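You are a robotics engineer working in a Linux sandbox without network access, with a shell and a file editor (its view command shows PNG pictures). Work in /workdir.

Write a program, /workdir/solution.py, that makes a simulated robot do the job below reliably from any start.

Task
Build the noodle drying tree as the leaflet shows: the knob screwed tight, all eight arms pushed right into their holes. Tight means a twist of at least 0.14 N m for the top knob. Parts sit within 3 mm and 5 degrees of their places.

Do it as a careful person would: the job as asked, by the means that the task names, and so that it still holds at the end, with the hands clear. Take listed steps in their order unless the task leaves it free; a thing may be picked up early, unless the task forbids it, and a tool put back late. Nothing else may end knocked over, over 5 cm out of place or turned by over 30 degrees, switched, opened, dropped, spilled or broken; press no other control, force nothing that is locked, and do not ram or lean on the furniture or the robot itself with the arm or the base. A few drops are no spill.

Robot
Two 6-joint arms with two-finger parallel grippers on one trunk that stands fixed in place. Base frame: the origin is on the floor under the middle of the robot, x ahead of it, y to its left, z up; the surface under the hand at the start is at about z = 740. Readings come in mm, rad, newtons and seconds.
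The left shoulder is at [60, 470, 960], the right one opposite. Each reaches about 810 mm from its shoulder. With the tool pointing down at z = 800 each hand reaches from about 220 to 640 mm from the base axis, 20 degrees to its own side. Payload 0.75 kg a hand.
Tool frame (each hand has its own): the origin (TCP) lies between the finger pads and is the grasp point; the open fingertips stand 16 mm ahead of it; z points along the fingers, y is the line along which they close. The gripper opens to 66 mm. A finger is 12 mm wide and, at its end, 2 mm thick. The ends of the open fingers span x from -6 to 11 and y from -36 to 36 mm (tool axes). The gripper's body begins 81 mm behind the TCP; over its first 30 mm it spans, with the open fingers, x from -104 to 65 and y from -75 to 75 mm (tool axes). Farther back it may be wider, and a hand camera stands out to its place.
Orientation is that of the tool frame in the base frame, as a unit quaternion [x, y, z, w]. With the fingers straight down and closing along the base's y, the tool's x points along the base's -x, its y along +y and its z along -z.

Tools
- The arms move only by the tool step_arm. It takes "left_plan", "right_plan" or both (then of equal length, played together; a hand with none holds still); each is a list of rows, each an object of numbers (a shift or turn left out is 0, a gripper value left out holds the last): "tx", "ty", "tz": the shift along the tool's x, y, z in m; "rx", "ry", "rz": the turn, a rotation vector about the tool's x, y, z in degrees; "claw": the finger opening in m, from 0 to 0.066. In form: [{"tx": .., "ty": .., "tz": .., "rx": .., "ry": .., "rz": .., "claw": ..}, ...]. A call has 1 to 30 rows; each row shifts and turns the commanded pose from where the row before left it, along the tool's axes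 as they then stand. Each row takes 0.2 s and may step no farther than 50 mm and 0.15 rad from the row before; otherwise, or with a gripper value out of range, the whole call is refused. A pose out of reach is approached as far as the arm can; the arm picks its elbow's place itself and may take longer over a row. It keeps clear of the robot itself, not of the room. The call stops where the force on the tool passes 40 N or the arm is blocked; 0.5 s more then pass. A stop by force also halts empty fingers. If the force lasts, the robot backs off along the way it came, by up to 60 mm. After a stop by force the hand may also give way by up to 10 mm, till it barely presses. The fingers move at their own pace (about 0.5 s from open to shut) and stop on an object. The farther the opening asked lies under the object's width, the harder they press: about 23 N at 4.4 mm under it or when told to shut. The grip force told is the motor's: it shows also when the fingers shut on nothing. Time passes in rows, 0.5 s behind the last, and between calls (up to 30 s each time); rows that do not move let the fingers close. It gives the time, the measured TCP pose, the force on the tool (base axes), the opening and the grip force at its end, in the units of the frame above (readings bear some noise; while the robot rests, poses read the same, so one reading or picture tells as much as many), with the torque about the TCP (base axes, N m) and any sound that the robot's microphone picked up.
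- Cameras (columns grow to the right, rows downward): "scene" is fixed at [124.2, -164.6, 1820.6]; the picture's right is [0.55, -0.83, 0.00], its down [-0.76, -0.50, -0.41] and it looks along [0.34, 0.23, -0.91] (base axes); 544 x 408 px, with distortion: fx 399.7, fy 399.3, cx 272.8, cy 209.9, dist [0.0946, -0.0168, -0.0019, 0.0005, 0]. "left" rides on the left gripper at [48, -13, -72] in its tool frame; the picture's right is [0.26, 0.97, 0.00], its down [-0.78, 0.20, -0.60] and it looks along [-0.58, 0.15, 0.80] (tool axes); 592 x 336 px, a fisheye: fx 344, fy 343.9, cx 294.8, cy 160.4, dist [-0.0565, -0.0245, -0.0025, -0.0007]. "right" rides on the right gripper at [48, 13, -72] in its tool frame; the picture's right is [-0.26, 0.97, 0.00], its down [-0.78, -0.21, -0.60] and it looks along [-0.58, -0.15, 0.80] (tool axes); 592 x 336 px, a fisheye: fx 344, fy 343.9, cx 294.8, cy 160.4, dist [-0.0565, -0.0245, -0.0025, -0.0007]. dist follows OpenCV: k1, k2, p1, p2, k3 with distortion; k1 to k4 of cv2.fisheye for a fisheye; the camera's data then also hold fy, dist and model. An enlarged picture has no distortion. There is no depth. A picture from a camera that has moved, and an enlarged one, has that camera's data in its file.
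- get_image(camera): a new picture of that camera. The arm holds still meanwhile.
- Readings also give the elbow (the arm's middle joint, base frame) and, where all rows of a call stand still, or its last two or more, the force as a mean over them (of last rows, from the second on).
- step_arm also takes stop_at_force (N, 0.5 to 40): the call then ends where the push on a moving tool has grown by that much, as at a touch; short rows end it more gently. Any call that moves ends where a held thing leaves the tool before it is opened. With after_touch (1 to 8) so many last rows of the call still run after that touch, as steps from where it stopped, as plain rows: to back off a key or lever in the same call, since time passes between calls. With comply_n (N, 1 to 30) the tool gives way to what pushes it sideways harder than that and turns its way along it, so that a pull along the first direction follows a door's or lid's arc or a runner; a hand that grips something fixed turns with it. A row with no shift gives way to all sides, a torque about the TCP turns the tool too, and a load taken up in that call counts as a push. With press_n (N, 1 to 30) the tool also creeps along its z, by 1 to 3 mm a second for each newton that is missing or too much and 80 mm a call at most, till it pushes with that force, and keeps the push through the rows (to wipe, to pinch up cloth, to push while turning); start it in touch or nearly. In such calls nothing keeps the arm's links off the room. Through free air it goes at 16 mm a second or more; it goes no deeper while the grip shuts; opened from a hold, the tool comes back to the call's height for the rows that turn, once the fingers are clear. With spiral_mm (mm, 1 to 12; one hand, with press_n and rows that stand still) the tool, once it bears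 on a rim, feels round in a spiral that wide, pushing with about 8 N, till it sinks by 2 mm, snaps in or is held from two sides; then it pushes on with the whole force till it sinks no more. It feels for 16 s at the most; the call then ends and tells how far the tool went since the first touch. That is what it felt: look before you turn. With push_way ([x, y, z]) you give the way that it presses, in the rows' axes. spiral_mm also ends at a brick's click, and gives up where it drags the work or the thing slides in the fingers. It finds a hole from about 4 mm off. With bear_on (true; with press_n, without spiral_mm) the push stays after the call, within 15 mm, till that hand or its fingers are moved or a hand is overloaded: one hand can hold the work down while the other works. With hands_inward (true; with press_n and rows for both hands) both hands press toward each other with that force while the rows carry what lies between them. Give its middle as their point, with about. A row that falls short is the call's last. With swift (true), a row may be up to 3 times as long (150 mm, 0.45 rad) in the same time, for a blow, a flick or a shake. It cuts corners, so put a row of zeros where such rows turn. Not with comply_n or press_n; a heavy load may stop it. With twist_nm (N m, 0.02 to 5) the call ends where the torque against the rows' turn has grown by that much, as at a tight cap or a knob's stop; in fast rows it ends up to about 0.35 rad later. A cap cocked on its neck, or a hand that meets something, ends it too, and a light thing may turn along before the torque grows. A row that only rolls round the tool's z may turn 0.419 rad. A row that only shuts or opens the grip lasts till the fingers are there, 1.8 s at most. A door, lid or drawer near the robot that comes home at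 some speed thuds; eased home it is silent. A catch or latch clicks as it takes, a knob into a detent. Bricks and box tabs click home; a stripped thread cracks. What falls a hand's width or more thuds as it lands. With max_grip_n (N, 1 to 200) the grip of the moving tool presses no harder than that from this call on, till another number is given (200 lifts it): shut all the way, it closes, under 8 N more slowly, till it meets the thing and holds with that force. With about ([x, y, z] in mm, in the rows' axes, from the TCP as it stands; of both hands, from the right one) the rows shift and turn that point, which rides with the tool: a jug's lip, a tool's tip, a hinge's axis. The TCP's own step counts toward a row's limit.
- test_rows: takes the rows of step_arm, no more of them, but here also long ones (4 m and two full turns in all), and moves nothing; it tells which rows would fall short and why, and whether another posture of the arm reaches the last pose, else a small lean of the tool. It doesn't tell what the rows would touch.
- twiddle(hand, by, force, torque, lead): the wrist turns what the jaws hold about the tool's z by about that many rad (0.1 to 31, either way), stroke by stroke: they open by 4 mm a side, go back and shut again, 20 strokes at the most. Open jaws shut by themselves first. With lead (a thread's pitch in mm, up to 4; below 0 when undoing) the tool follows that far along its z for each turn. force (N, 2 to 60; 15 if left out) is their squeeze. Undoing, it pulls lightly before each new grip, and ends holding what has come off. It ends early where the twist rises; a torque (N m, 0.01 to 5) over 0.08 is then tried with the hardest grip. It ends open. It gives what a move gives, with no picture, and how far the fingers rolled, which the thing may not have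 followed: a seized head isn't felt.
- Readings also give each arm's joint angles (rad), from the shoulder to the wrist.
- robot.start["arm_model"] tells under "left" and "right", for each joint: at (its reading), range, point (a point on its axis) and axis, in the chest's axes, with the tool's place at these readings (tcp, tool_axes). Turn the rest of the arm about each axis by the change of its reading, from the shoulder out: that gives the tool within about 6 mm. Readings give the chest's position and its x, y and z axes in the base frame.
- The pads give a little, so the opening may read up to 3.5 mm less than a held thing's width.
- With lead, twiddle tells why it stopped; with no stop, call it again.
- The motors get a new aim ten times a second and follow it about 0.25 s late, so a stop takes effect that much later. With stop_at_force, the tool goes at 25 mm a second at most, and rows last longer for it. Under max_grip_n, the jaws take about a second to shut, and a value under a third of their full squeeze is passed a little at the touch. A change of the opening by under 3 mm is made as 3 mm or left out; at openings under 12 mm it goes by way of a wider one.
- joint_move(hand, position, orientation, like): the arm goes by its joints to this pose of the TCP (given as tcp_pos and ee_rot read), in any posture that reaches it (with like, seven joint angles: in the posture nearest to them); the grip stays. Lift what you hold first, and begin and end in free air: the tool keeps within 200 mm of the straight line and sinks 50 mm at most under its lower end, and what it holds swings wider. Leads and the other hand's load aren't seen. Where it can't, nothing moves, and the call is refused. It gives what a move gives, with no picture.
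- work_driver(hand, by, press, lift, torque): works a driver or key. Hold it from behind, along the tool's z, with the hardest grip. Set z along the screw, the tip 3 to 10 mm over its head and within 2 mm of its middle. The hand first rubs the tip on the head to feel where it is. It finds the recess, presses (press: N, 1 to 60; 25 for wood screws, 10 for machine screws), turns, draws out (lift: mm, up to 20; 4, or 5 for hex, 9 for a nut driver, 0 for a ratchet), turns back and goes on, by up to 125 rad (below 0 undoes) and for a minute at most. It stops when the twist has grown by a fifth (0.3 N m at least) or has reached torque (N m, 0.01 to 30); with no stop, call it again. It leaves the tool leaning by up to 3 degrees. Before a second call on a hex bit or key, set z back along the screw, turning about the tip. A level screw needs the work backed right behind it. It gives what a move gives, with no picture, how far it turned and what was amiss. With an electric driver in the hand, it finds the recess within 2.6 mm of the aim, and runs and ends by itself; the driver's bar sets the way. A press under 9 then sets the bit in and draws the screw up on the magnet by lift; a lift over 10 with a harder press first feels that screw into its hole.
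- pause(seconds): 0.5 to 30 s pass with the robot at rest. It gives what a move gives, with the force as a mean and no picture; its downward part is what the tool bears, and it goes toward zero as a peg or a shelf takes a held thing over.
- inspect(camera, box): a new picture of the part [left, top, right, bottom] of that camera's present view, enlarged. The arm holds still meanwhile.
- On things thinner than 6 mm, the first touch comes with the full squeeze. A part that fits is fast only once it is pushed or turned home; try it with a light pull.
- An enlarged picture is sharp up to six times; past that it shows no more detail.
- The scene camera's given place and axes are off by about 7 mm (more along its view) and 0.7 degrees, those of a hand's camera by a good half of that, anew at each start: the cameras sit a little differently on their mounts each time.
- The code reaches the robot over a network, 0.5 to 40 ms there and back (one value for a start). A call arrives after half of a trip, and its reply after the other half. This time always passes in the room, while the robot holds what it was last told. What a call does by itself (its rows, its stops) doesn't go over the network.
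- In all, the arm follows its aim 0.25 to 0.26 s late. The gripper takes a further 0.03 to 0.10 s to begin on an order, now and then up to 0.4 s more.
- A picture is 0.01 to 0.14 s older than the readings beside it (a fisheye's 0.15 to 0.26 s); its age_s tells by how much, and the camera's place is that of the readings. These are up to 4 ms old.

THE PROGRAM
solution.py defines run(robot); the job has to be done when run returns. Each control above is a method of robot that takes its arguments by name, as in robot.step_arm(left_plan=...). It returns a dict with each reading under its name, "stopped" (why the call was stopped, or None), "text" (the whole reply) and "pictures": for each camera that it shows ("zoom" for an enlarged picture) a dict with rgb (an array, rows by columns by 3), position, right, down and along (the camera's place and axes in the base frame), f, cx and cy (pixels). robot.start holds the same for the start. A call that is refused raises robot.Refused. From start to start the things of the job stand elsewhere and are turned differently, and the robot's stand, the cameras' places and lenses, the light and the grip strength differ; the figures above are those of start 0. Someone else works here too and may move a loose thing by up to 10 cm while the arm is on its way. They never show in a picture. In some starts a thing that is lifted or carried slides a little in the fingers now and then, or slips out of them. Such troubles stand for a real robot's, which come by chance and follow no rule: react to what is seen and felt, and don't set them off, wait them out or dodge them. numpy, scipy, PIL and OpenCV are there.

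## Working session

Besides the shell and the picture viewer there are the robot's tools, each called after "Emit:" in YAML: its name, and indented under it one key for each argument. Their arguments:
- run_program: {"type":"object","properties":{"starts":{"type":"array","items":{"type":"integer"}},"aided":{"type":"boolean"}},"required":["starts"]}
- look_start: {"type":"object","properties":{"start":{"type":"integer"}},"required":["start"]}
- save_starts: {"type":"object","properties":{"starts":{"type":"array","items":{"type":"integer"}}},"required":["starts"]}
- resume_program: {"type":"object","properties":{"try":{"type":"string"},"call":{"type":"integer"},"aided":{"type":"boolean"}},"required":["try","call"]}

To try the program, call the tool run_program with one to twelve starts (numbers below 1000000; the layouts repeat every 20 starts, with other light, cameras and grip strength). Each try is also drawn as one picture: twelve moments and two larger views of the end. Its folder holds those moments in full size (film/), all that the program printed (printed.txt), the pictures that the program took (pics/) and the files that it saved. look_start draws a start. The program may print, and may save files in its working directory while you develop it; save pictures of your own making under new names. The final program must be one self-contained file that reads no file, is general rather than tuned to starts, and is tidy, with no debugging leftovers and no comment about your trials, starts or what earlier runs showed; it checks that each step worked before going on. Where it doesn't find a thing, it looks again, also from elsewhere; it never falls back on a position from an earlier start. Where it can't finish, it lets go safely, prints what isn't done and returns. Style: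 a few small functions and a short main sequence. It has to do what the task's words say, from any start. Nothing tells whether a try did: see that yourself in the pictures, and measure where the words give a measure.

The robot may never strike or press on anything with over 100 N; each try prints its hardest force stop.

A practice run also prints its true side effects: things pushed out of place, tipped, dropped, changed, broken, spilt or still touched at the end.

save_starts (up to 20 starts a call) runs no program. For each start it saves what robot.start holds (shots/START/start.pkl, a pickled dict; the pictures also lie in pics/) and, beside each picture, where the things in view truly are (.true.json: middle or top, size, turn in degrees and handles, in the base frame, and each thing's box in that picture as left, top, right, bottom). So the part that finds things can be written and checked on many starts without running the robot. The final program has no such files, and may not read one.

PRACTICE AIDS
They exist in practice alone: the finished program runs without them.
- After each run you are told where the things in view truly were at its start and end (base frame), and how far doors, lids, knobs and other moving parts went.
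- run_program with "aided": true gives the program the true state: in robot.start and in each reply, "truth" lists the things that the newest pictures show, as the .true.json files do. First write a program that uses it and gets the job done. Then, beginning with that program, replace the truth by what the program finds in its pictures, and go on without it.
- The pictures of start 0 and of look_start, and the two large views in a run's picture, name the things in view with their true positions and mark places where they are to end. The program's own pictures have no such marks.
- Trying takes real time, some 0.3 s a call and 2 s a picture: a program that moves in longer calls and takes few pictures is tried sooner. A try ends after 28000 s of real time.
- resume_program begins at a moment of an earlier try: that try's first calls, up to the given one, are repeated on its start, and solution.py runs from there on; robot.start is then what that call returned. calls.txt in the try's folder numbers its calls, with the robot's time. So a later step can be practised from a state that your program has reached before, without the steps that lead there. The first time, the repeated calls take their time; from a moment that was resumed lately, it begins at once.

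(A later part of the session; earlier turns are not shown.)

```bash
cd /workdir; cat src/60_handle* src/40_arm*
```

```text
# ---------------------------------------------------------------- taking and carrying

# Per part, in the order of preference: the hand's leans from the part's axis in degrees (below zero with the
# camera toward the part's top), the heights on that axis to grip at, and how far toward the fingertips it lies.
GRIPS = {
    'post': ((68, 76, 84), (-46, -30, -10, 20, 42, 82), (0, 8, 12)),
    'long sleeve': ((55, 65, 75), (20, 32), (0, 6)),
    'dark hub': ((42, 48, 30), (5, 7, 9), (2, 6)),
    'short sleeve': ((45, 55, 65), (4, 10), (0, 6)),
    'red hub': ((25, 35, 15, 45), (4, 6, 8), (2, 6)),
    'washer': ((20, 30, 10, 38), (1.5, 3, 4, 5), (11.5,)),
    'knob': ((0,), (2, 5), (8,)),
    'dowel': ((-60, 60, -75, 75, 90, -90), (20, 0, 35, 50), (7, 11, 13.5)),
}
PASSING_GRIPS = dict(GRIPS, knob=((48, 35, 60, 135), (0, 2), (8, 11)), dowel=((55, -55, 62, -62, 70, -70, 85, -85), (28, 20), (7, 11, 13.5)))
SECOND_GRIPS = dict(GRIPS, dowel=((60, -60, 45, -45, 75, -75, 30, 82, -82, 90, -90), (35, 20, 50, 61), (7, 11)))
DRAGGING_GRIPS = (68, 62, 76), (-46, -38), (0, 8)
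WIDTHS = {'post': 14, 'long sleeve': 32, 'short sleeve': 32, 'dark hub': 60, 'red hub': 60, 'washer': 40, 'knob': 30, 'dowel': 9}
RELEASE = {kind: width + 12 for kind, width in WIDTHS.items()} | {'dowel': 36}
RETREAT = dict.fromkeys(WIDTHS, 45) | {'knob': 24}


class Seat:
    """A part's place on its anchor, or in the room. It may go there turned by any multiple of pitch degrees.

    It comes along -z: it is measured at the height hover, and enters its seat at the height entry.
    """

    def __init__(self, kind, anchor, place, entry, hover, pitch, lying=False):
        self.kind, self.anchor, self.place, self.lying = kind, anchor, place, lying
        self.entry, self.hover, self.pitch = entry, hover, pitch
        turns = [yawed(angle * DEG) for angle in range(0, 360, pitch)]
        self.spins = [a @ LYING @ b for a in turns for b in turns] if lying else turns
        self.spin, self.fastened = self.spins[0], kind != 'knob'

    @property
    def T(self):
        return self.anchor.T @ self.place if self.anchor else self.place

    def above(self, height):
        return self.T @ pose([0, 0, height], self.spin)

    def tool(self, part, height):
        return self.above(height) @ inv(part.place)

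    def close_in(self, part, height, tries):
        """Settle a held part at that height, with its leading end in line."""
        part.carrier.settle(self.tool(part, height), tries, backed(part.place, half_length(part.kind)), 0.4)

    def height(self, part):
        return (inv(self.T) @ part.T)[2, 3]

    def engages(self, part):
        """Whether the part is in line with the seat, and no higher than where it hovers."""
        offset = inv(self.T) @ part.T
        return norm(offset[:2, 3]) < 12 and -8 < offset[2, 3] < self.hover + 8 and offset[2, 2] > 0.95

    def take_spin_of(self, part):
        self.spin = max(self.spins, key=lambda spin: np.sum(self.T[:3, :3] @ spin * part.T[:3, :3]))

    def rest_of_way(self, part):
        """This seat for a part that engages it already, and keeps its spin."""
        self.take_spin_of(part)
        return Seat(self.kind, self.anchor, self.place @ pose(R=self.spin), self.entry, self.height(part), 360)

    def postures(self, arm, grip):
        """The costs, spins and hovering postures with which a part in that grip can be seated, best first."""
        options, spin = [], self.spin
        for self.spin in self.spins:
            high = arm.solve(self.above(self.hover + 4) @ grip)
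            low = None if high is None else arm.solve(self.above(0) @ grip)
            if low is not None:
                upward = max((self.above(0) @ grip)[2, 2] + 0.3, 0)
                options.append((strain(high) + strain(low) + 2 * np.abs(high - low).max() + 3 * upward, self.spin, high))
        self.spin = spin
        return sorted(options, key=lambda option: option[0])

    def choose(self, room, grip):
        """Settle on the best spin for which the hand's way is free; returns the hovering posture or None."""
        for _, self.spin, q in self.postures(room.arm, grip)[:16]:
            down = room.arm.straight(q, self.above(0) @ grip, 25)
            back = down and room.arm.straight(down[-1], backed(self.above(0) @ grip, RETREAT[self.kind]), 25)
            if back and all(room.clearance(p, RELEASE[self.kind]) > 1 for p in [q] + down + back):
                return q
        return None


def on_knob(shop, arm, lean, aside):
    """The tool's pose with shut fingertips on top of the knob; its lean, and its turn from the shoulder's bearing, in degrees."""
    top = apply(shop['knob'].T, half_length('knob') * UP)
    R = pointing(bearing(top - arm.shoulder) + aside * DEG, lean * DEG)
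    return pose(top - R @ FINGERTIP, R)


def standing_by(shop, arm, seat):
    """The posture of the arm that does not seat the part. For a dowel, it needs room to steady the tree."""
    return arm.solve(on_knob(shop, arm, 55, 0)) if seat.kind == 'dowel' and seat.anchor else arm.rest


def run_up(part):
    """From how far the hand comes up to a part. There is little reach to spare over the stud."""
    return 27 if part.kind == 'knob' and part.entered else 55


def plan_grasp(shop, arm, part, seat, grips, shifts=()):
    """The best free grasp that also reaches the seat: the tool's pose in the part's frame, and the opening.

    The other hand makes these shifts from where it is; with none, it goes out of the way.
    """
    options, seating = [], {}
    for (i, lean), (j, height), (k, depth) in itertools.product(*map(enumerate, grips)):
        for azimuth in range(0, 360, 90 if part.kind == 'post' else 15):
            grip = pose([0, 0, height], pointing(azimuth * DEG, lean * DEG)) @ pose([-4.5 * (lean != 0), 0, -depth])
            key = i, j, k, azimuth % seat.pitch
            for side in (np.eye(4), FLIP)[:1 if part.kind in ('post', 'knob') or seat.engages(part) else 2]:
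                T = part.T @ side @ grip
                q = arm.solve(T) if T[2, 2] < -0.15 else None
                if q is not None:
                    if key not in seating:
                        seating[key] = min([option[0] for option in seat.postures(arm, grip)] + [np.inf])
                    options.append((strain(q) + seating[key] / 2 + 0.2 * (i + j + k) + 3 * abs(T[2, 1]), key, grip, side, q))
    partner = shop.partner(arm)
    room, later = (Room(shop, arm, [part], q) for q in (None if shifts else partner.rest, standing_by(shop, partner, seat)))
    for shift in shifts:
        room.make_way(shift)
    blocked, routes = set(), 5
    for cost, key, grip, side, q in sorted(options, key=lambda option: option[0])[:400]:
        for opening in np.minimum(WIDTHS[part.kind] + np.array([16, 9]), OPEN):
            if cost < np.inf and routes and key not in blocked and room.clearance(q, opening) > 1.5:
                path = arm.straight(q, backed(part.T @ side @ grip, run_up(part)), 14)
                if not path or any(room.clearance(p, opening) < 3 for p in path):
                    continue
                if seat.choose(later, grip) is None:
                    blocked.add(key)
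                elif room.route(path[-1], opening):
                    part.T = part.T @ side
                    return grip, opening
                else:
                    routes -= 1
                break
    return None


def holds(arm, part):
    return abs(arm.gap + 1.5 - WIDTHS[part.kind]) < 3.5


def come_up(shop, arm, part, grip, opening):
    """Bring the open hand to just before a part. Returns its view from there."""
    arm.set_gap(opening)
    shop.travel(arm, arm.solve(backed(part.T @ grip, run_up(part)), arm.solve(part.T @ grip)))
    return shop.look(arm, np.vstack([part.corners, around(part.at, 40)]))


def close_on(arm, part, grip):
    T = part.T @ grip
    arm.glide(backed(T, 26))
    arm.settle(backed(T, 26), 3, along=0.4)
    arm.glide(backed(T, 3), 6)
    arm.settle(T)
    arm.set_gap(0)
    if not holds(arm, part):
        let_go(arm, part)
        raise Trouble(f'the fingers did not close on the {part.kind}')
    part.ride_on(arm)
    part.place[1, 3], part.attempts = 0, 0


def take(shop, arm, part, grip, opening):
    """Close the hand on a part, after a last look from just before it."""
    planned = part.at
    if not confirm(shop, [come_up(shop, arm, part, grip, opening)], part, 0.3, 8):
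        raise Trouble(f'the {part.kind} is no longer where it was')
    if norm(part.at - planned) > 7:
        raise Trouble(f'the {part.kind} has moved')
    close_on(arm, part, grip)


def retreat(arm, part):
    return -RETREAT[part.kind] * arm.T[:3, 2]


def let_go(arm, part):
    arm.relax()
    arm.set_gap(RELEASE[part.kind])
    arm.glide(pose(retreat(arm, part)) @ arm.T, 8)


def carry(shop, arm, part, seat):
    """Bring a held part to hover over its seat. Returns whether the arm reaches it."""
    q = seat.choose(Room(shop, arm, beside=standing_by(shop, shop.partner(arm), seat)), inv(part.place))
    if q is not None:
        shop.park(shop.partner(arm))
        shop.travel(arm, q)
        arm.glide(seat.tool(part, seat.hover), 2)
    return q is not None


def places_to_put_down(shop, arm, kind, taker, avoid=()):
    """Seats on the bare table within the arm's reach, the handiest for the taker first."""
    points = np.array([(x, y, TABLE) for x in range(260, 700, 30) for y in range(-500, 560, 30)])
    standing = [thing for thing in shop.things if not isinstance(thing.carrier, Arm)]
    room = shop.room_at(points, [*standing, *avoid]) - SHAPES[kind].solids[0].radius
    cost = np.maximum(level_span(points, taker.shoulder), 480) - 2 * np.minimum(room, 30)
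    best = [points[k] for k in np.argsort(cost) if room[k] > 12 and level_span(points[k], arm.shoulder) < 680][:24:2]
    upright = [Seat(kind, None, pose(point + half_length(kind) * UP), 0, 25, 15) for point in best]
    lying = [Seat(kind, None, pose(point + (WIDTHS[kind] / 2 + drop) * UP), 0, 25, 45, lying=True) for drop in (0, 6, 12) for point in best]
    return lying if kind in ('post', 'dowel') else upright + lying * (kind == 'knob')


def meeting_places(shop, giver):
    """Seats in the air over the tree, where a dowel lies across between the arms."""
    return [Seat('dowel', None, pose([shop['post'].at[0] + x, 0, z], turn([side * giver.sign * np.pi / 2, 0, 0])), 0, 0, 15)
            for side in (-1, 1) for x, z in ((110, 1030), (40, 1060), (-30, 1080))]


def stopovers(shop, arm, seat):
    """Where an arm can leave a part that it cannot bring to its seat, so that it can be taken on from there."""
    if seat.kind == 'dowel':
        yield from meeting_places(shop, arm)
        return
    if seat.kind == 'knob':
        yield seat
    taker = shop.nearest_first(seat.T[:3, 3])[0]
    for place in places_to_put_down(shop, arm, seat.kind, taker):
        if place.lying or plan_grasp(shop, taker, Thing(seat.kind, place.T), seat, GRIPS[seat.kind]):
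            yield place


def choose_hand(shop, part, ways):
    """The arm, grip and opening for the first of the ways (arm, seat, grips) that is open. The other arm makes way."""
    for arm, seat, grips in ways:
        if grasp := plan_grasp(shop, arm, part, seat, grips):
            shop.park(shop.partner(arm))
            return arm, *grasp
    raise Trouble(f'no hand can take the {part.kind}')


def pick(shop, part, ways, lift=50):
    arm, grip, opening = choose_hand(shop, part, ways)
    take(shop, arm, part, grip, opening)
    if lift:
        arm.glide(lifted(arm.T, lift))
    return arm


def ways_to_go_on(shop, part, seat):
    return ((arm, seat.rest_of_way(part), SECOND_GRIPS[part.kind]) for arm in shop.nearest_first(part.at))


def fetch(shop, part, seat):
    """Take a part so that it can go to its seat, or else so that it can be passed on."""
    arms = shop.nearest_first(part.at)
    part.attempts += 1
    if seat.engages(part):
        return pick(shop, part, ways_to_go_on(shop, part, seat), lift=0)
    direct = ((arm, seat, GRIPS[part.kind]) for arm in arms)
    passing = ((arm, stop, PASSING_GRIPS[part.kind]) for arm in arms for stop in stopovers(shop, arm, seat))
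    return pick(shop, part, itertools.chain(direct, passing))


def put_down(shop, arm, part, seats):
    for seat in seats:
        if carry(shop, arm, part, seat):
            arm.glide(seat.tool(part, 6), 4)
            for height in 2, -1.5:
                arm.settle(seat.tool(part, height), 1)
            part.ride_on(None)
            part.sure = False
            return let_go(arm, part)
    raise Trouble(f'no place to put the {part.kind} down')


def set_aside(shop, part, avoid=()):
    """Put a part down on the bare table, clear of the things to avoid."""
    def places(arm):
        return places_to_put_down(shop, arm, part.kind, arm, avoid)

    if not isinstance(part.carrier, Arm):
        pick(shop, part, ((arm, place, PASSING_GRIPS[part.kind]) for arm in shop.nearest_first(part.at) for place in places(arm)))
    put_down(shop, part.carrier, part, places(part.carrier))


def hand_over(shop, giver, part, seat):
    taker = shop.partner(giver)
    for meeting in meeting_places(shop, giver):
        if carry(shop, giver, part, meeting) and (grasp := plan_grasp(shop, taker, part, seat, GRIPS[part.kind], [retreat(giver, part)])):
            giver.relax()
            take(shop, taker, part, *grasp)
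            return let_go(giver, part)
    raise Trouble(f'the {part.kind} cannot change hands')

# ---------------------------------------------------------------- the arms

UPPER_ARM, FOREARM, HAND, ELBOW_BEND = 305.8, 300.0, 199.7, 0.1963
TOOL_AXES = turn([0, np.pi / 2, 0])
# How far a joint's command has to lead it against friction, for a falling and a rising angle.
LEAD = np.array([[-0.12, -1.8, -0.78, -0.1, -0.3, -0.15], [0.16, -0.2, -0.1, 0.15, 0.2, 0.15]]) * DEG
JITTER = np.array([0.05, 0.17, 0.12, 0.08, 0.08, 0.1]) * DEG
LEAST_MOVE = np.array([0.04, 0.04, 0.05, 0.15, 0.1, 0.2]) * DEG
ROW_KEYS = 'tx', 'ty', 'tz', 'rx', 'ry', 'rz'
OPEN = 66.0


def strain(q):
    """How awkward a posture is: near full stretch, near a straight wrist, or twisted."""
    return 0.15 / max(q[2] - 0.2, 0.01) + 0.15 / max(abs(q[4]) - 0.12, 0.01) + 0.15 * (q[3] ** 2 + 0.5 * q[5] ** 2)


class Arm:
    """One arm. Calibration sets the offsets of its joints, its shoulder's mount and its camera's."""

    def __init__(self, robot, side, readings):
        self.robot, self.side, self.readings = robot, side, readings
        self.sign = 1 if side == 'left' else -1
        self.mirror = np.array([self.sign, 1, 1, self.sign, 1, self.sign])
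        model = readings['arm_model'][side]
        self.used = [j for j, (low, high) in enumerate(model['range']) if high > low]
        self.limits = np.array(model['range'])[self.used].T
        self.shoulder = np.round(np.add(readings['chest position'], model['point'][1]))
        self.rest = np.array([-0.7 * self.sign, -0.5, 2.2, 0.0, 1.2, 0.0])
        self.offset, self.mount = np.zeros(6), pose(self.shoulder)
        self.picture = readings['pictures'][side]
        self.camera = self.told_camera = inv(self.told) @ Lens(self.picture).told
        self.forget_aim()

    def forget_aim(self):
        """After a stop, the robot goes on from where the arm stands."""
        self.extra_lead = np.zeros((2, 6))
        self.command = self.aim(self.q)

    def aim(self, q, ways=0):
        """The command that takes each joint to q as it falls (-1) or rises (1), or that holds it there (0)."""
        lead = LEAD * [1, 0.72 + np.sin(q[1] + ELBOW_BEND), 1, 1, 1, 1] + self.extra_lead
        return q - self.offset + lead.mean(0) + ways * (lead[1] - lead[0]) / 2

    def reading(self, name):
        return np.array(self.readings[f'{self.side}_{name}'])

    def angles(self, told):
        """The motors' angles, refined by a told tool pose. The right arm's are mirrored."""
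        read = self.reading('joint angles')[self.used] * self.mirror
        fine = min(self.postures(self.mount @ pose(-self.shoulder) @ told), key=lambda q: norm(q - read), default=read)
        return fine if norm(fine - read) < 0.1 else read

    @property
    def told(self):
        return pose(self.reading('tcp_pos'), Rotation.from_quat(self.reading('ee_rot')).as_matrix())

    @property
    def q(self):
        return self.angles(self.told) + self.offset

    @property
    def T(self):
        return self.forward(self.q)

    @property
    def gap(self):
        return float(self.reading('finger_gap'))

    def forearm(self, q):
        """The forearm's pose at the wrist, x along it."""
        waist, upper = yawed(-q[0]), q[1] + ELBOW_BEND
        axes = waist @ turn([0, q[1] + q[2] - np.pi / 2, 0])
        return self.mount @ pose(UPPER_ARM * waist @ [np.sin(upper), 0, np.cos(upper)] + FOREARM * axes[:, 0], axes)

    def forward(self, q):
        wrist = turn([-q[3], 0, 0]) @ turn([0, q[4], 0]) @ turn([-q[5], 0, 0])
        return self.forearm(q) @ pose(HAND * wrist[:, 0], wrist @ TOOL_AXES)

    def postures(self, T):
        """The two postures that put the tool at T, or none."""
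        w = (T[:3, 3] - HAND * T[:3, 2] - self.mount[:3, 3]) @ self.mount[:3, :3]
        span = norm(w)
        if not 120 < span < UPPER_ARM + FOREARM - 3:
            return []
        at_shoulder = np.arccos((UPPER_ARM ** 2 + span ** 2 - FOREARM ** 2) / (2 * UPPER_ARM * span))
        at_elbow = np.arccos((UPPER_ARM ** 2 + FOREARM ** 2 - span ** 2) / (2 * UPPER_ARM * FOREARM))
        q = [-bearing(w), np.arccos(w[2] / span) - at_shoulder - ELBOW_BEND, np.pi - at_elbow + ELBOW_BEND]
        M = self.forearm(q)[:3, :3].T @ T[:3, :3] @ TOOL_AXES.T
        return [np.array(q + [-np.arctan2(s * M[1, 0], -s * M[2, 0]), s * np.arccos(np.clip(M[0, 0], -1, 1)),
                              -np.arctan2(s * M[0, 1], s * M[0, 2])]) for s in (1, -1)]

    def solve(self, T, near=None):
        """The posture for T within the joints' ranges: the easiest one, or that nearest to near."""
        low, high = self.limits + self.offset + [[0.06], [-0.06]]
        return min((q for q in self.postures(T) if np.all((q > low) & (q < high))),
                   key=lambda q: strain(q) if near is None else norm(q - near), default=None)

    def viewing(self, point, azimuth, dip, distance, roll):
        """The posture in which the camera looks at a point, in that azimuth and that steeply down."""
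        along = yawed(azimuth) @ [np.cos(dip), 0, -np.sin(dip)]
        R = turn(roll * along) @ pointing(azimuth, np.pi / 2 - dip) @ aligning(self.camera[:3, 2], UP)
        return self.solve(pose(point - distance * along - R @ self.camera[:3, 3], R))

    def straight(self, q, T, step):
        """The postures on a straight line from posture q to the tool pose T, or None."""
        start, path = self.forward(q), [q]
        gap = gap_to(start, T)
        count = int(max(norm(gap[:3]), 300 * norm(gap[3:])) / step) + 1
        for k in range(1, count + 1):
            path.append(self.solve(nudged(start, gap * k / count), path[-1]))
            if path[-1] is None or abs(path[-1][4]) < 0.1 or np.abs(path[-1] - path[-2]).max() > 0.25 + step / 60:
                return None
        return path[1:]

    def body(self, q, gap):
        """The arm's shapes and their poses."""
        T = self.forward(q)
        fingers = [(FINGERS[side], T @ pose([0, side * gap / 2, 0])) for side in (1, -1)]
        return fingers + [(PALM[self.side], T), (FOREARM_SHAPE, self.forearm(q))]

    def call(self, name, **options):
        try:
            reply = getattr(self.robot, name)(**options)
        except self.robot.Refused as refusal:
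            self.forget_aim()
            raise Trouble(f'the {self.side} arm refused: {refusal}')
        self.readings.update(reply)
        return reply

    def rows_to(self, command):
        before, self.command = self.command, command
        for count in itertools.count(1):
            poses = [self.forward(before + (command - before) * k / count) for k in range(count + 1)]
            steps = [inv(A) @ B for A, B in zip(poses, poses[1:])]
            steps = np.array([np.r_[D[:3, 3] / 1000, turn_of(D[:3, :3]) / DEG] for D in steps])
            if norm(steps[:, :3]).max() < 0.049 and norm(steps[:, 3:]).max() < 8.4:
                return [dict(zip(ROW_KEYS, map(float, step))) for step in steps]

    def play(self, rows, **options):
        for k in range(0, len(rows), 30):
            reply = self.call('step_arm', **{f'{self.side}_plan': rows[k:k + 30]}, **options)
            if reply['stopped'] or 'out of reach' in reply['text']:
                self.forget_aim()
                raise Trouble(f"the {self.side} arm fell short: {reply['stopped'] or 'out of reach'}")

    def swing(self, q):
        """Go by the joints. This gets past a straight wrist, and ends the drift that relative rows build up."""
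        self.extra_lead, like = np.zeros((2, 6)), np.zeros(7)
        self.command = self.aim(q)
        T, like[self.used] = pose(self.shoulder) @ inv(self.mount) @ self.forward(self.command), self.command * self.mirror
        reply = self.call('joint_move', hand=self.side, position=T[:3, 3].tolist(), like=like.tolist(),
                          orientation=Rotation.from_matrix(T[:3, :3]).as_quat().tolist())
        if reply['stopped']:
            self.forget_aim()
            raise Trouble(f"the {self.side} arm fell short: {reply['stopped']}")

    def follow(self, path, learn=0.0):
        """Run through postures, leading each joint by its friction. In free air, learn that lead from the miss."""
        rows, start = [], self.q
        moving = np.abs(np.array(path) - start).max(0) > LEAST_MOVE
        for before, q in zip([start, *path], path):
            ways = moving * np.sign(q - before)
            for p in [q] if rows else [before, q]:
                rows += self.rows_to(self.aim(p, ways))
        self.play(rows + [{}] * 2)
        self.extra_lead += learn * np.array([ways < 0, ways > 0]) * np.clip(path[-1] - self.q, -0.01, 0.01)

    def glide(self, T, step=12.0):
        path = self.straight(self.q, T, step)
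        if path is None:
            raise Trouble(f'out of reach for the {self.side} arm')
        self.follow(path)

    def settle(self, T, tries=6, tip=np.eye(4), along=1.0):
        """Bring the tool to T by short moves. The miss counts at the tip, a pose in the tool's frame; along weighs its z.

        A stiff joint jumps as it starts, so it is held wherever the others can make up for it.
        """
        def miss(q):
            return gap_to(np.eye(4), inv(T @ tip) @ self.forward(q) @ tip) * [1, 1, along, 50, 50, 50]

        for k in range(tries):
            q, options = self.q, []
            J = np.transpose([miss(q + 1e-4 * step) - miss(q) for step in np.eye(6)]) / 1e-4
            for free in itertools.product([1], (0, 1), (0, 1), [1], [1], [1]):
                change = -np.linalg.solve((J * free).T @ (J * free) + 100 * np.eye(6), (J * free).T @ miss(q))
                options.append((np.hypot(norm(miss(q + change)), np.linalg.norm(J * free * JITTER)), change))
            expected, change = min(options, key=lambda option: option[0])
            if norm(miss(q)) < expected + 0.1 * k:
                break
            self.follow([q + change * share for share in (0.5, 1)], 0.5)

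    def relax(self):
        """Aim between the leads, where friction holds the arm still."""
        self.play(self.rows_to(self.aim(self.q)))

    def roll(self, to, step=0.4, **options):
        """Turn the last joint alone. Returns why it was stopped, if it was."""
        count = int(abs(to - self.command[5]) / step) + 1
        rows = [{'rz': float((self.command[5] - to) / count / DEG)}] * count
        stopped = self.call('step_arm', **{f'{self.side}_plan': rows}, **options)['stopped']
        self.command = np.r_[self.command[:5], to]
        if stopped:
            self.forget_aim()
        return stopped

    def set_gap(self, gap):
        self.play([{'claw': float(np.clip(gap, 0, OPEN)) / 1000}, {}])
```

```bash
cd /workdir; cat src/50_workshop* src/20_parts*
```

```text
# ---------------------------------------------------------------- the workshop

TUCKED = -0.35, 1.5
HOLDING = np.array([0.0, -0.2, 1.85, 0.0, 1.3, 0.0])
# Shifts of the tool: up, toward the shoulder, back along the fingers and to the side.
WAYS_OUT = np.array([(70, 0, 0, 0), (0, 0, 70, 0), (150, 40, 0, 0), (60, 0, 120, 0), (230, 100, 0, 0), (100, 180, 0, 0),
                     (50, 20, 0, 120), (50, 20, 0, -120), (200, 150, 0, 130), (200, 150, 0, -130)])


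def spread(mm, degrees):
    """Spreads for a pose; each may be one number or three, in base axes."""
    return np.r_[np.broadcast_to(mm, 3), np.broadcast_to(degrees, 3) * DEG] + 1e-6


class Room:
    """What one arm and its load have to keep clear of as things stand now, or with the other arm in the posture beside."""

    def __init__(self, shop, arm, without=(), beside=None):
        self.arm, partner = arm, shop.partner(arm)
        self.floor = min([TABLE] + [t.corners[:, 2].min() for t in without])
        self.load = [(t.shape, inv(arm.T) @ t.T) for t in shop.things if t.rides_on(arm)]
        standing = [(t.shape, t.T) for t in shop.things if not t.rides_on(arm) and t not in without] + shop.keep_out
        self.large = [(shape, inv(T)) for shape, T in standing if shape.solids[0].radius > 100]
        self.points = np.vstack([apply(T, shape.skin) for shape, T in standing] + [np.zeros((1, 3))])
        body = partner.body(partner.q, partner.gap) if beside is None else partner.body(beside, 0)
        self.partner = np.vstack([apply(T, shape.skin) for shape, T in body])

    def make_way(self, shift):
        """Leave the other arm room to make that shift."""
        self.partner = np.r_[self.partner, self.partner + shift]

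    def clearance(self, q, gap, loaded=False):
        least, tool = 100.0, self.arm.forward(q)
        for shape, T in self.arm.body(q, gap) + [(shape, tool @ grip) for shape, grip in self.load if loaded]:
            corners, back = apply(T, shape.corners), inv(T)
            least = min(least, corners[:, 2].min() - self.floor, shape.distance(apply(back, self.points)),
                        shape.distance(apply(back, self.partner)) - 10,
                        *(large.distance(apply(N, corners)) for large, N in self.large))
        return least

    def ways_out(self, q):
        """Postures to pass on leaving q: raised, drawn in, backed off, to the side, or with the arm tucked up."""
        T = self.arm.forward(q)
        inward = unit((self.arm.shoulder - T[:3, 3]) * [1, 1, 0])
        ways = np.array([UP, inward, -T[:3, 2], np.cross(UP, inward)])
        found = [self.arm.solve(pose(shift @ ways) @ T, q) for shift in WAYS_OUT]
        found = [p for p in found if p is not None]
        return found + [np.r_[q[0] + swing, TUCKED, q[3:]] for swing in (0, -0.4, 0.4)]

    def route(self, goal, gap, margin=25):
        """Postures between which the arm can swing to the goal, by the shortest free way; or None."""
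        arm = self.arm
        nodes = [goal, arm.q, *self.ways_out(goal), *self.ways_out(arm.q)]
        room = cache(lambda k: self.clearance(nodes[k], gap, True))

        def is_free(a, b):
            steps = between(arm, nodes[a], nodes[b], 20)
            return (b == 1 or room(b) > 0.8 * margin) and all(
                self.clearance(steps[k], gap, True) > min(margin, room(a) - 2 + 3 * k, room(b) - 2 + 3 * (len(steps) - 1 - k))
                for k in sorted(range(len(steps)), key=lambda k: k % 5))

        ways, left = [(0, 0, [0])], set(range(len(nodes)))
        while ways:
            _, length, way = heapq.heappop(ways)
            if way[-1] in left and (len(way) == 1 or is_free(*way[-2:])):
                if way[-1] == 1:
                    return [nodes[k] for k in way[::-1]]
                left.remove(way[-1])
                for k in left:
                    further = length + 0.3 + norm(nodes[k] - nodes[way[-1]])
                    heapq.heappush(ways, (further + norm(nodes[k] - nodes[1]), further, way + [k]))
        return None


def between(arm, a, b, step):
    """Postures from a to b, about step apart at the tool."""
    ways = [gap_to(arm.forward(a + (b - a) * s), arm.forward(a + (b - a) * (s + 0.25))) for s in (0, 0.25, 0.5, 0.75)]
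    length = max(sum(max(norm(way[:3]), 250 * norm(way[3:])) for way in ways), 150 * np.abs(b - a).max())
    count = int(np.ceil(length / step - 0.01))
    return [a + (b - a) * (k + 1) / count for k in range(count)]


def hidden_share(screens, eye, points):
    return np.any([solid.hides(apply(inv(T), eye), apply(inv(T), points)) for shape, T in screens for solid in shape.solids], 0).mean()


def placed(view):
    """A hand's view, placed by its arm's calibration."""
    q = view.angles + view.arm.offset
    view.T = view.arm.forward(q) @ view.arm.camera
    view.screens = [(shape, inv(view.T) @ T) for shape, T in view.arm.body(q, view.gap)[:2] + view.beside]
    return view


class Workshop:
    """The two arms and what is known of the things on the table."""

    def __init__(self, robot):
        self.robot, readings = robot, dict(robot.start)
        self.left, self.right = Arm(robot, 'left', readings), Arm(robot, 'right', readings)
        self.things, self.keep_out, self.table_edge = [], [], 0.0
        self.last_seen, self.ruled_out = [], {}

    def partner(self, arm):
        return self.right if arm is self.left else self.left

    def nearest_first(self, point):
        return sorted((self.left, self.right), key=lambda arm: norm(arm.shoulder - point))

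    def all(self, kind):
        return [thing for thing in self.things if thing.kind == kind]

    def __getitem__(self, kind):
        return self.all(kind)[0]

    def loose(self):
        return [thing for thing in self.things if thing.carrier is None]

    def load(self, arm):
        return next((thing for thing in self.things if thing.carrier is arm), None)

    def lose(self, part):
        self.things.remove(part)
        self.last_seen = [part.at]

    def room_at(self, points, things, overhang=0):
        """How far points on the table are from its near edge, from the zones to keep out of and from these things."""
        shapes = [(thing.shape, thing.T) for thing in things] + self.keep_out
        sides = [ConvexHull(apply(T, shape.corners)[:, :2]).equations for shape, T in shapes]
        return np.min([points[..., 0] + overhang - self.table_edge] + [(points[..., :2] @ s[:, :2].T + s[:, 2]).max(-1) for s in sides], 0)

    def park(self, arm):
        """Put an arm out of the way; one that holds a part stays over the table."""
        rest = HOLDING if self.load(arm) else arm.rest
        if np.abs(arm.q - rest).max() > 0.2:
            self.travel(arm, rest)

    def travel(self, arm, goal):
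        """Swing the arm to a posture by a free way."""
        room = Room(self, arm)
        route = room.route(goal, arm.gap) or room.route(goal, arm.gap, 12) or room.route(goal, arm.gap, 3)
        if route is None:
            raise Trouble(f'no free way for the {arm.side} arm')
        arm.swing(arm.q)
        steps = [q for a, b in zip(route, route[1:]) for q in between(arm, a, b, 6)]
        for straight_wrist, stretch in itertools.groupby(steps, key=lambda q: abs(q[4]) < 0.16):
            stretch = list(stretch)
            if straight_wrist:
                arm.swing(stretch[-1])
            else:
                eased = 0.5 - 0.5 * np.cos(np.linspace(0, np.pi, len(stretch) // 4 + 3)[1:])
                arm.follow([stretch[k] for k in np.round(eased * (len(stretch) - 1)).astype(int)])

    def look(self, arm, points=None):
        """A view from the arm's camera, enlarged around the points if there are any."""
        arm.call('pause', seconds=0.5)
        if points is None:
            picture = self.robot.get_image(camera=arm.side)['pictures'][arm.side]
        else:
            window = Lens(arm.picture).window(apply(inv(arm.T @ arm.camera), points))
            picture = self.robot.inspect(camera=arm.side, box=window)['pictures']['zoom']
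        view = View(picture)
        view.arm, view.angles, view.gap = arm, arm.angles(view.told @ inv(arm.told_camera)), arm.gap
        view.poses = {thing: thing.T @ inv(thing.place) for thing in self.things}
        partner = self.partner(arm)
        view.beside = partner.body(partner.q, partner.gap)
        return placed(view)

    def refine(self, views, loose, shaky=(), reach=6.0):
        """Fit the poses of the loose things {thing: spread}, carriers first, and of the shaky views' cameras.

        Returns, for each thing, the share of its outline that found an edge.
        """
        things, shaky = list(loose), list(shaky)
        poses = [thing.T for thing in things]
        then = [[view.poses[t] @ t.place if isinstance(t.carrier, Arm) else t.T for t in things] for view in views]
        hidden = [(t.shape, t.T) for t in self.things if t not in loose]

        def moved(stood, x):
            shifts = {}
            for thing, T, dx in zip(things, stood, x.reshape(-1, 6)):
                shifts[thing] = shifts.get(thing.carrier, np.eye(4)) @ nudged(T @ thing.pivot, dx) @ inv(T @ thing.pivot)
            return [shifts[thing] @ T for thing, T in zip(things, stood)]

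        def model(x):
            sway = dict(zip(shaky, x.reshape(-1, 6)[len(things):]))
            cameras = [inv(nudged(view.T, sway[view]) if view in sway else view.T) for view in views]
            return [camera @ T for camera, stood in zip(cameras, then) for T in moved(stood, x)]

        spreads = np.concatenate([*loose.values()] + [spread(1.5, 0.3)] * len(shaky))
        x = None
        for grain, reaches in (reach / 10, (10, 7, 5)), (reach / 25, (7, 4)), (reach / 60, (5, 3, 2.5)):
            coarse = [v.shrunk(grain * v.f[0] / max(min(norm(gap_to(v.T, T)[:3]) for T in poses), 80), hidden) for v in views]
            x, found, count = fit([(v, t.shape) for v in coarse for t in things], model, spreads, reaches, x)
        for thing, T in zip(things, moved(poses, x)):
            thing.T = T
        for view, dx in zip(shaky, x.reshape(-1, 6)[len(things):]):
            view.T = nudged(view.T, dx)
        found, count = (a.reshape(len(views), -1).sum(0) for a in (found * count, count))
        return dict(zip(things, found / (count + 10)))

    def watch(self, arm, points, azimuth, dip, distance, subjects=(), unlike=()):
        """Bring the arm's camera to look at some points, as nearly as it can in that azimuth and that steeply down.

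        The azimuth counts from the shoulder's bearing, inward. The direction differs from those of the views unlike.
        The other hand is left room to go on with a part that it holds.
        """
        partner, room, options = self.partner(arm), Room(self, arm), []
        point, gap = np.mean(points, 0), arm.gap if self.load(arm) else OPEN
        if held := self.load(partner):
            room.make_way(-40 * held.axis)
        for aside, steeper, farther, roll in itertools.product(range(-75, 76, 15), (0, -10, -22, -35, 12, 25), (0, 50, 110), (0, 30, -30)):
            heading = bearing(point - arm.shoulder) - arm.sign * (azimuth + aside) * DEG
            q = arm.viewing(point, heading, (dip + steeper) * DEG, distance + farther, roll * DEG)
            if q is not None and abs(q[4]) > 0.2 and dip + steeper > -8:
                options.append((0.5 * strain(q) + abs(aside) / 20 + abs(steeper) / 15 + farther / 70 + abs(roll) / 80, q))
        screens = partner.body(partner.q, partner.gap) + [(t.shape, t.T) for t in self.things if t not in subjects]
        spots = [[p for p in around(middle, 14) if all(shape.distance(apply(inv(T), [p])) > 1 for shape, T in screens)]
                 or [middle + 14 * UP] for middle in points]
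        postures = [q for _, q in sorted(options, key=lambda option: option[0])]

        @cache
        def flaws(k):
            eye = (arm.forward(postures[k]) @ arm.camera)[:3, 3]
            alike = max([abs(unit(eye - point) @ unit(view.T[:3, 3] - point)) - 0.68 for view in unlike] + [0])
            hidden = max(hidden_share(screens + arm.body(postures[k], OPEN)[:2], eye, group) for group in spots)
            return int((hidden + 4 * alike) / 0.34)

        for grade, (k, q) in itertools.product(range(3), enumerate(postures)):
            if flaws(k) == grade and room.clearance(q, gap, True) > 20 and room.route(q, arm.gap):
                self.travel(arm, q)
                return arm.set_gap(gap) if gap - arm.gap > 3 else None
        raise Trouble(f'no place for the {arm.side} camera')

# ---------------------------------------------------------------- the parts and the hand

def hole_pose(angle):
    """A side hole's mouth in its hub's frame, z pointing out."""
    return pose(R=yawed(angle)) @ pose([30, 0, 0], turn([0, np.pi / 2, 0]))


def hub(first_hole):
    holes = [(backed(hole_pose(first_hole + k * np.pi / 2), 0.05), 5.7) for k in range(4)]
    return drum(24, 30) + frame(14.4, 14.4, 12) + frame(14.4, 14.4, -12) + Shape(rings=holes)


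def sleeve(height):
    return drum(height, 16) + rings((height / 2, 11), (-height / 2, 11))


FIRST_HOLE = {'dark hub': 0.0, 'red hub': np.pi / 4}
KNOB_PROFILE = (-14.5, 9.8), (-3.5, 15.0), (7.5, 15.0), (14.5, 9.0)
SHAPES = {
    'parts board': block(260, 290, -4, 4),
    'dowel board': block(200, 290, -4, 4),
    'base': block(150, 150, -8, 16) + block(146, 146, -16, -8).bulk() + frame(15.8, 15.8, 16),
    'post': block(14, 14, -114.5, 98.5) + turned((98.5, 2.8), (114, 2.8)),
    'long sleeve': sleeve(100),
    'dark hub': hub(FIRST_HOLE['dark hub']),
    'short sleeve': sleeve(40),
    'red hub': hub(FIRST_HOLE['red hub']),
    'washer': drum(9, 20) + rings((4.5, 3.3), (-4.5, 3.3)),
    'knob': turned(*KNOB_PROFILE) + rings(*KNOB_PROFILE, (-14.5, 3.3)),
    'dowel': turned((-70, 3.2), (-67.7, 4.5), (67.7, 4.5), (70, 3.2)) + rings((-70, 3.2), (70, 3.2)),
}
DOWEL_END = turned((60, 4.5), (67.7, 4.5), (70, 3.2)) + rings((70, 3.2))
# The post's two cradles and the dowels' two rails stand on their boards.
SHAPES['parts board'] += box((-70, -60), (103, 127), (4, 18)) + box((60, 70), (103, 127), (4, 18))
SHAPES['dowel board'] += box((-49, -41), (-133, 133), (4, 19)) + box((41, 49), (-133, 133), (4, 19))


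def half_length(kind):
    return -SHAPES[kind].corners[:, 2].min()


def finger(side):
    """One finger, y counted from its pad."""
    levels = (16, -1, 10, 2), (-36, -24, 29, 22), (-50, -32, 33, 25), (-58, -28, 28, 25), (-75, -23, 23, 25)
    return Shape(solids=[Solid([(x, side * y, z) for z, x0, x1, thick in levels for x in (x0, x1) for y in (0, thick)])])


def finger_edges(side):
    edges = [(-1.5, 0, 14.8), (-20.5, 5.3, -39.2)], [(-1.5, 0, 14.8), (9.5, 0, 14.8)], [(9.5, 2, 14.8), (15.6, 15.9, -16.9)]
    return Shape([np.array(edge) * [1, side, 1] for edge in edges])


FINGERTIP = np.array([10.5, 0, 15.5])
FINGERS = {side: finger(side) for side in (1, -1)}
FINGER_EDGES = {side: finger_edges(side) for side in (1, -1)}
PALM = {side: box((-27, 27), (-76, 76), (-106, -73)) + box((-38, 30), (-32, 32), (-230, -100))
        + box((-104, -42), (-24, 24), (-135, -86)) + box((42, 66), lens_housing, (-88, -66))
        for side, lens_housing in (('left', (-27, -3)), ('right', (3, 27)))}
FOREARM_SHAPE = box((-320, 25), (-35, 35), (-30, 30))


class Thing:
    """A part or board. T is its pose in the base frame, z along its axis; it rides on its carrier.

    One that is not sure has been seen from afar only; one that has entered is started in its seat.
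    """

    def __init__(self, kind, T, sure=True):
        self.kind, self.shape, self.carrier, self.place = kind, SHAPES[kind], None, T
        self.sure, self.entered, self.attempts = sure, False, 0

    @property
    def corners(self):
        return apply(self.T, self.shape.corners)

    @property
    def T(self):
        return self.carrier.T @ self.place if self.carrier else self.place

    @T.setter
    def T(self, T):
        place = inv(self.carrier.T) @ T if self.carrier else T
        self.place = pose(place[:3, 3], turn(turn_of(place[:3, :3])))

    @property
    def at(self):
        return self.T[:3, 3]

    @property
    def axis(self):
        return self.T[:3, 2]

    @property
    def pivot(self):
        """The point in its own frame that it tips about: a seated part's foot, else the middle."""
        return pose([0, 0, -half_length(self.kind) * isinstance(self.carrier, Thing)])

    def ride_on(self, carrier):
        T = self.T
        self.carrier = carrier
        self.T = T

    def level_out(self, within=np.pi):
        """Take the axis to be upright or level, if it is that nearly so."""
        exact = unit(self.axis * (UP if abs(self.axis[2]) > 0.7 else 1 - UP))
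        if exact @ self.axis > np.cos(within):
            self.T = pose(self.at, aligning(self.axis, exact) @ self.T[:3, :3])

    def rides_on(self, carrier):
        return self.carrier is carrier or (isinstance(self.carrier, Thing) and self.carrier.rides_on(carrier))
```

```bash
cd /workdir; diff bak/src8/70_build.py src/70_build.py | head -150
```

```text
61c61
<     """Measure a held part against the tree, with the other hand's camera from two sides."""
---
>     """Measure a held part against the tree, with the other hand's camera from two sides. Returns its last view."""
68a69
>     return views[-1]
100a102,140
> def height_seen(shop, dowel, seat, view):
>     """A held dowel's height over its seat, by another look from where the view was taken."""
>     again = shop.look(view.arm, outlook(dowel, seat)[1])
>     again.T = view.T @ inv(view.told) @ again.told
>     measure(shop, [again], dowel, spread(0.5, 1), spread([0.7, 0.7, 0], 0), tilt=2.0)
>     return seat.height(dowel)
> 
> 
> def work_in(shop, arm, dowel, seat, view):
>     """Push a dowel halfway into its hole, following the hole as the post tips, and ease the post back."""
>     height = seat.height(dowel)
>     for k in range(6):
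>         if height < 10 or (k > 2 and height > seat.entry - 4):
>             break
>         arm.glide(seat.tool(dowel, height - 5.5), 1.5)
>         height = height_seen(shop, dowel, seat, view)
>     stand_upright(shop)
>     if height > 12:
>         back_out(arm, dowel, seat)
>     if seat.height(dowel) < height - 1:
>         arm.glide(seat.tool(dowel, height + 0.5), 1.5)
> 
> 
> def pressing_pose(shop, arm, shifts):
>     """The easiest free pose for shut fingertips on the knob, while the other hand makes these shifts, and a posture over it."""
>     room, options = Room(shop, arm), []
>     for shift in shifts:
>         room.make_way(shift)
>     for lean, aside in itertools.product(range(25, 76, 10), range(-90, 91, 15)):
>         T = on_knob(shop, arm, lean, aside)
>         high = arm.solve(lifted(T, 25))
>         if high is not None and arm.straight(high, lifted(T, -30), 14):
>             options.append((strain(high) + abs(lean - 35) / 60 + abs(aside) / 90, T, high))
>     for _, T, high in sorted(options, key=lambda option: option[0]):
>         if room.clearance(high, 0) > 8 and room.clearance(arm.solve(lifted(T, 6), high), 0) > 2 and room.route(high, 0, 12):
>             return T, high
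>     raise Trouble(f'the {arm.side} hand cannot reach the knob')
> 
> 
103,115c143,146
<     """Hold the knob, too lightly to turn it, while the other hand makes these shifts.
< 
<     The post is loose in the base: left free, it tips under the lightest push and rocks the arms out of their holes.
<     """
<     knob, post, place = shop['knob'], shop['post'], shop['post'].place
<     grasp = plan_grasp(shop, arm, knob, Seat('knob', None, knob.T, 0, 0, 360), STEADYING_GRIPS, shifts)
<     if grasp is None:
<         raise Trouble(f'the {arm.side} hand cannot reach the knob')
<     top = {shop[kind]: spread(0, 0) for kind in ('red hub', 'washer', 'knob')}
<     found = shop.refine([come_up(shop, arm, knob, *grasp)], {post: spread([3, 3, 1], 0), **top})
<     T, post.place = knob.T @ grasp[0], place
<     if max(found.values()) < 0.25:
<         raise Trouble('the top of the tree is not seen where it should be')
---
>     """Keep a finger pressed on the knob. The post is loose in the base: left free, it rocks the arms out of their holes."""
>     T, high = pressing_pose(shop, arm, shifts)
>     arm.set_gap(0)
>     shop.travel(arm, high)
117,121c148,150
<         move_in(arm, T)
<         arm.relax()
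<         arm.set_gap(0, max_grip_n=10)
<         if not holds(arm, knob):
<             raise Trouble('the fingers did not close on the knob')
---
>         arm.settle(lifted(T, 20), 2)
>         arm.glide(lifted(T, 6), 3)
>         arm.settle(lifted(T, 2), 2)
122a152,153
>         if abs(gap_to(T, arm.T)[2]) > 6:
>             raise Trouble('the finger does not rest on the knob')
126,127c157
<         let_go(arm, knob, max_grip_n=200)
< 
---
>         arm.glide(lifted(arm.T, 25), 3)
129,140d158
< def push_in(shop, arm, dowel, seat):
<     """Push a dowel to the bottom of its hole, and let go. The hand on the knob tells how far the tree gives way."""
<     holder, foot = shop.partner(arm), shop['post'].at[2] - half_length('post')
<     start, lever = holder.T, (seat.T[2, 3] - foot) / (shop['knob'].at[2] - foot)
< 
<     def push(goals, enough):
<         for goal in goals:
<             arm.glide(seat.tool(dowel, goal), 1.5)
<             height = seat.height(dowel) - lever * gap_to(start, holder.T)[:3] @ seat.T[:3, 2]
<             if height < enough:
<                 break
<         return height
142,144c160,162
<     enter(arm, dowel, seat)
<     if (seat.height(dowel) > 11 and push((9, 4), 12) > 12) or push((-3, -6), 0.8) > 4:
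<         back_out(arm, dowel, seat)
---
> def push_in(arm, dowel, seat):
>     """Push a held dowel to the bottom of its hole, ease off and let go."""
>     arm.glide(seat.tool(dowel, -4), 1.5)
160c178
<         push_in(shop, arm, dowel, seat)
---
>         push_in(arm, dowel, seat)
213,216c231
<     sight(shop, arm, part, seat)
<     if part.kind == 'dowel':
<         with steadying(shop, shop.partner(arm), [-(seat.height(part) + 4) * part.axis, retreat(arm, part)]):
<             return push_in(shop, arm, part, seat)
---
>     view = sight(shop, arm, part, seat)
218c233,237
<     shop.park(shop.partner(arm))
---
>     if part.kind == 'dowel':
>         work_in(shop, arm, part, seat, view)
>         with steadying(shop, view.arm, [-(seat.height(part) + 4) * part.axis, retreat(arm, part)]):
>             return push_in(arm, part, seat)
>     shop.park(view.arm)
```

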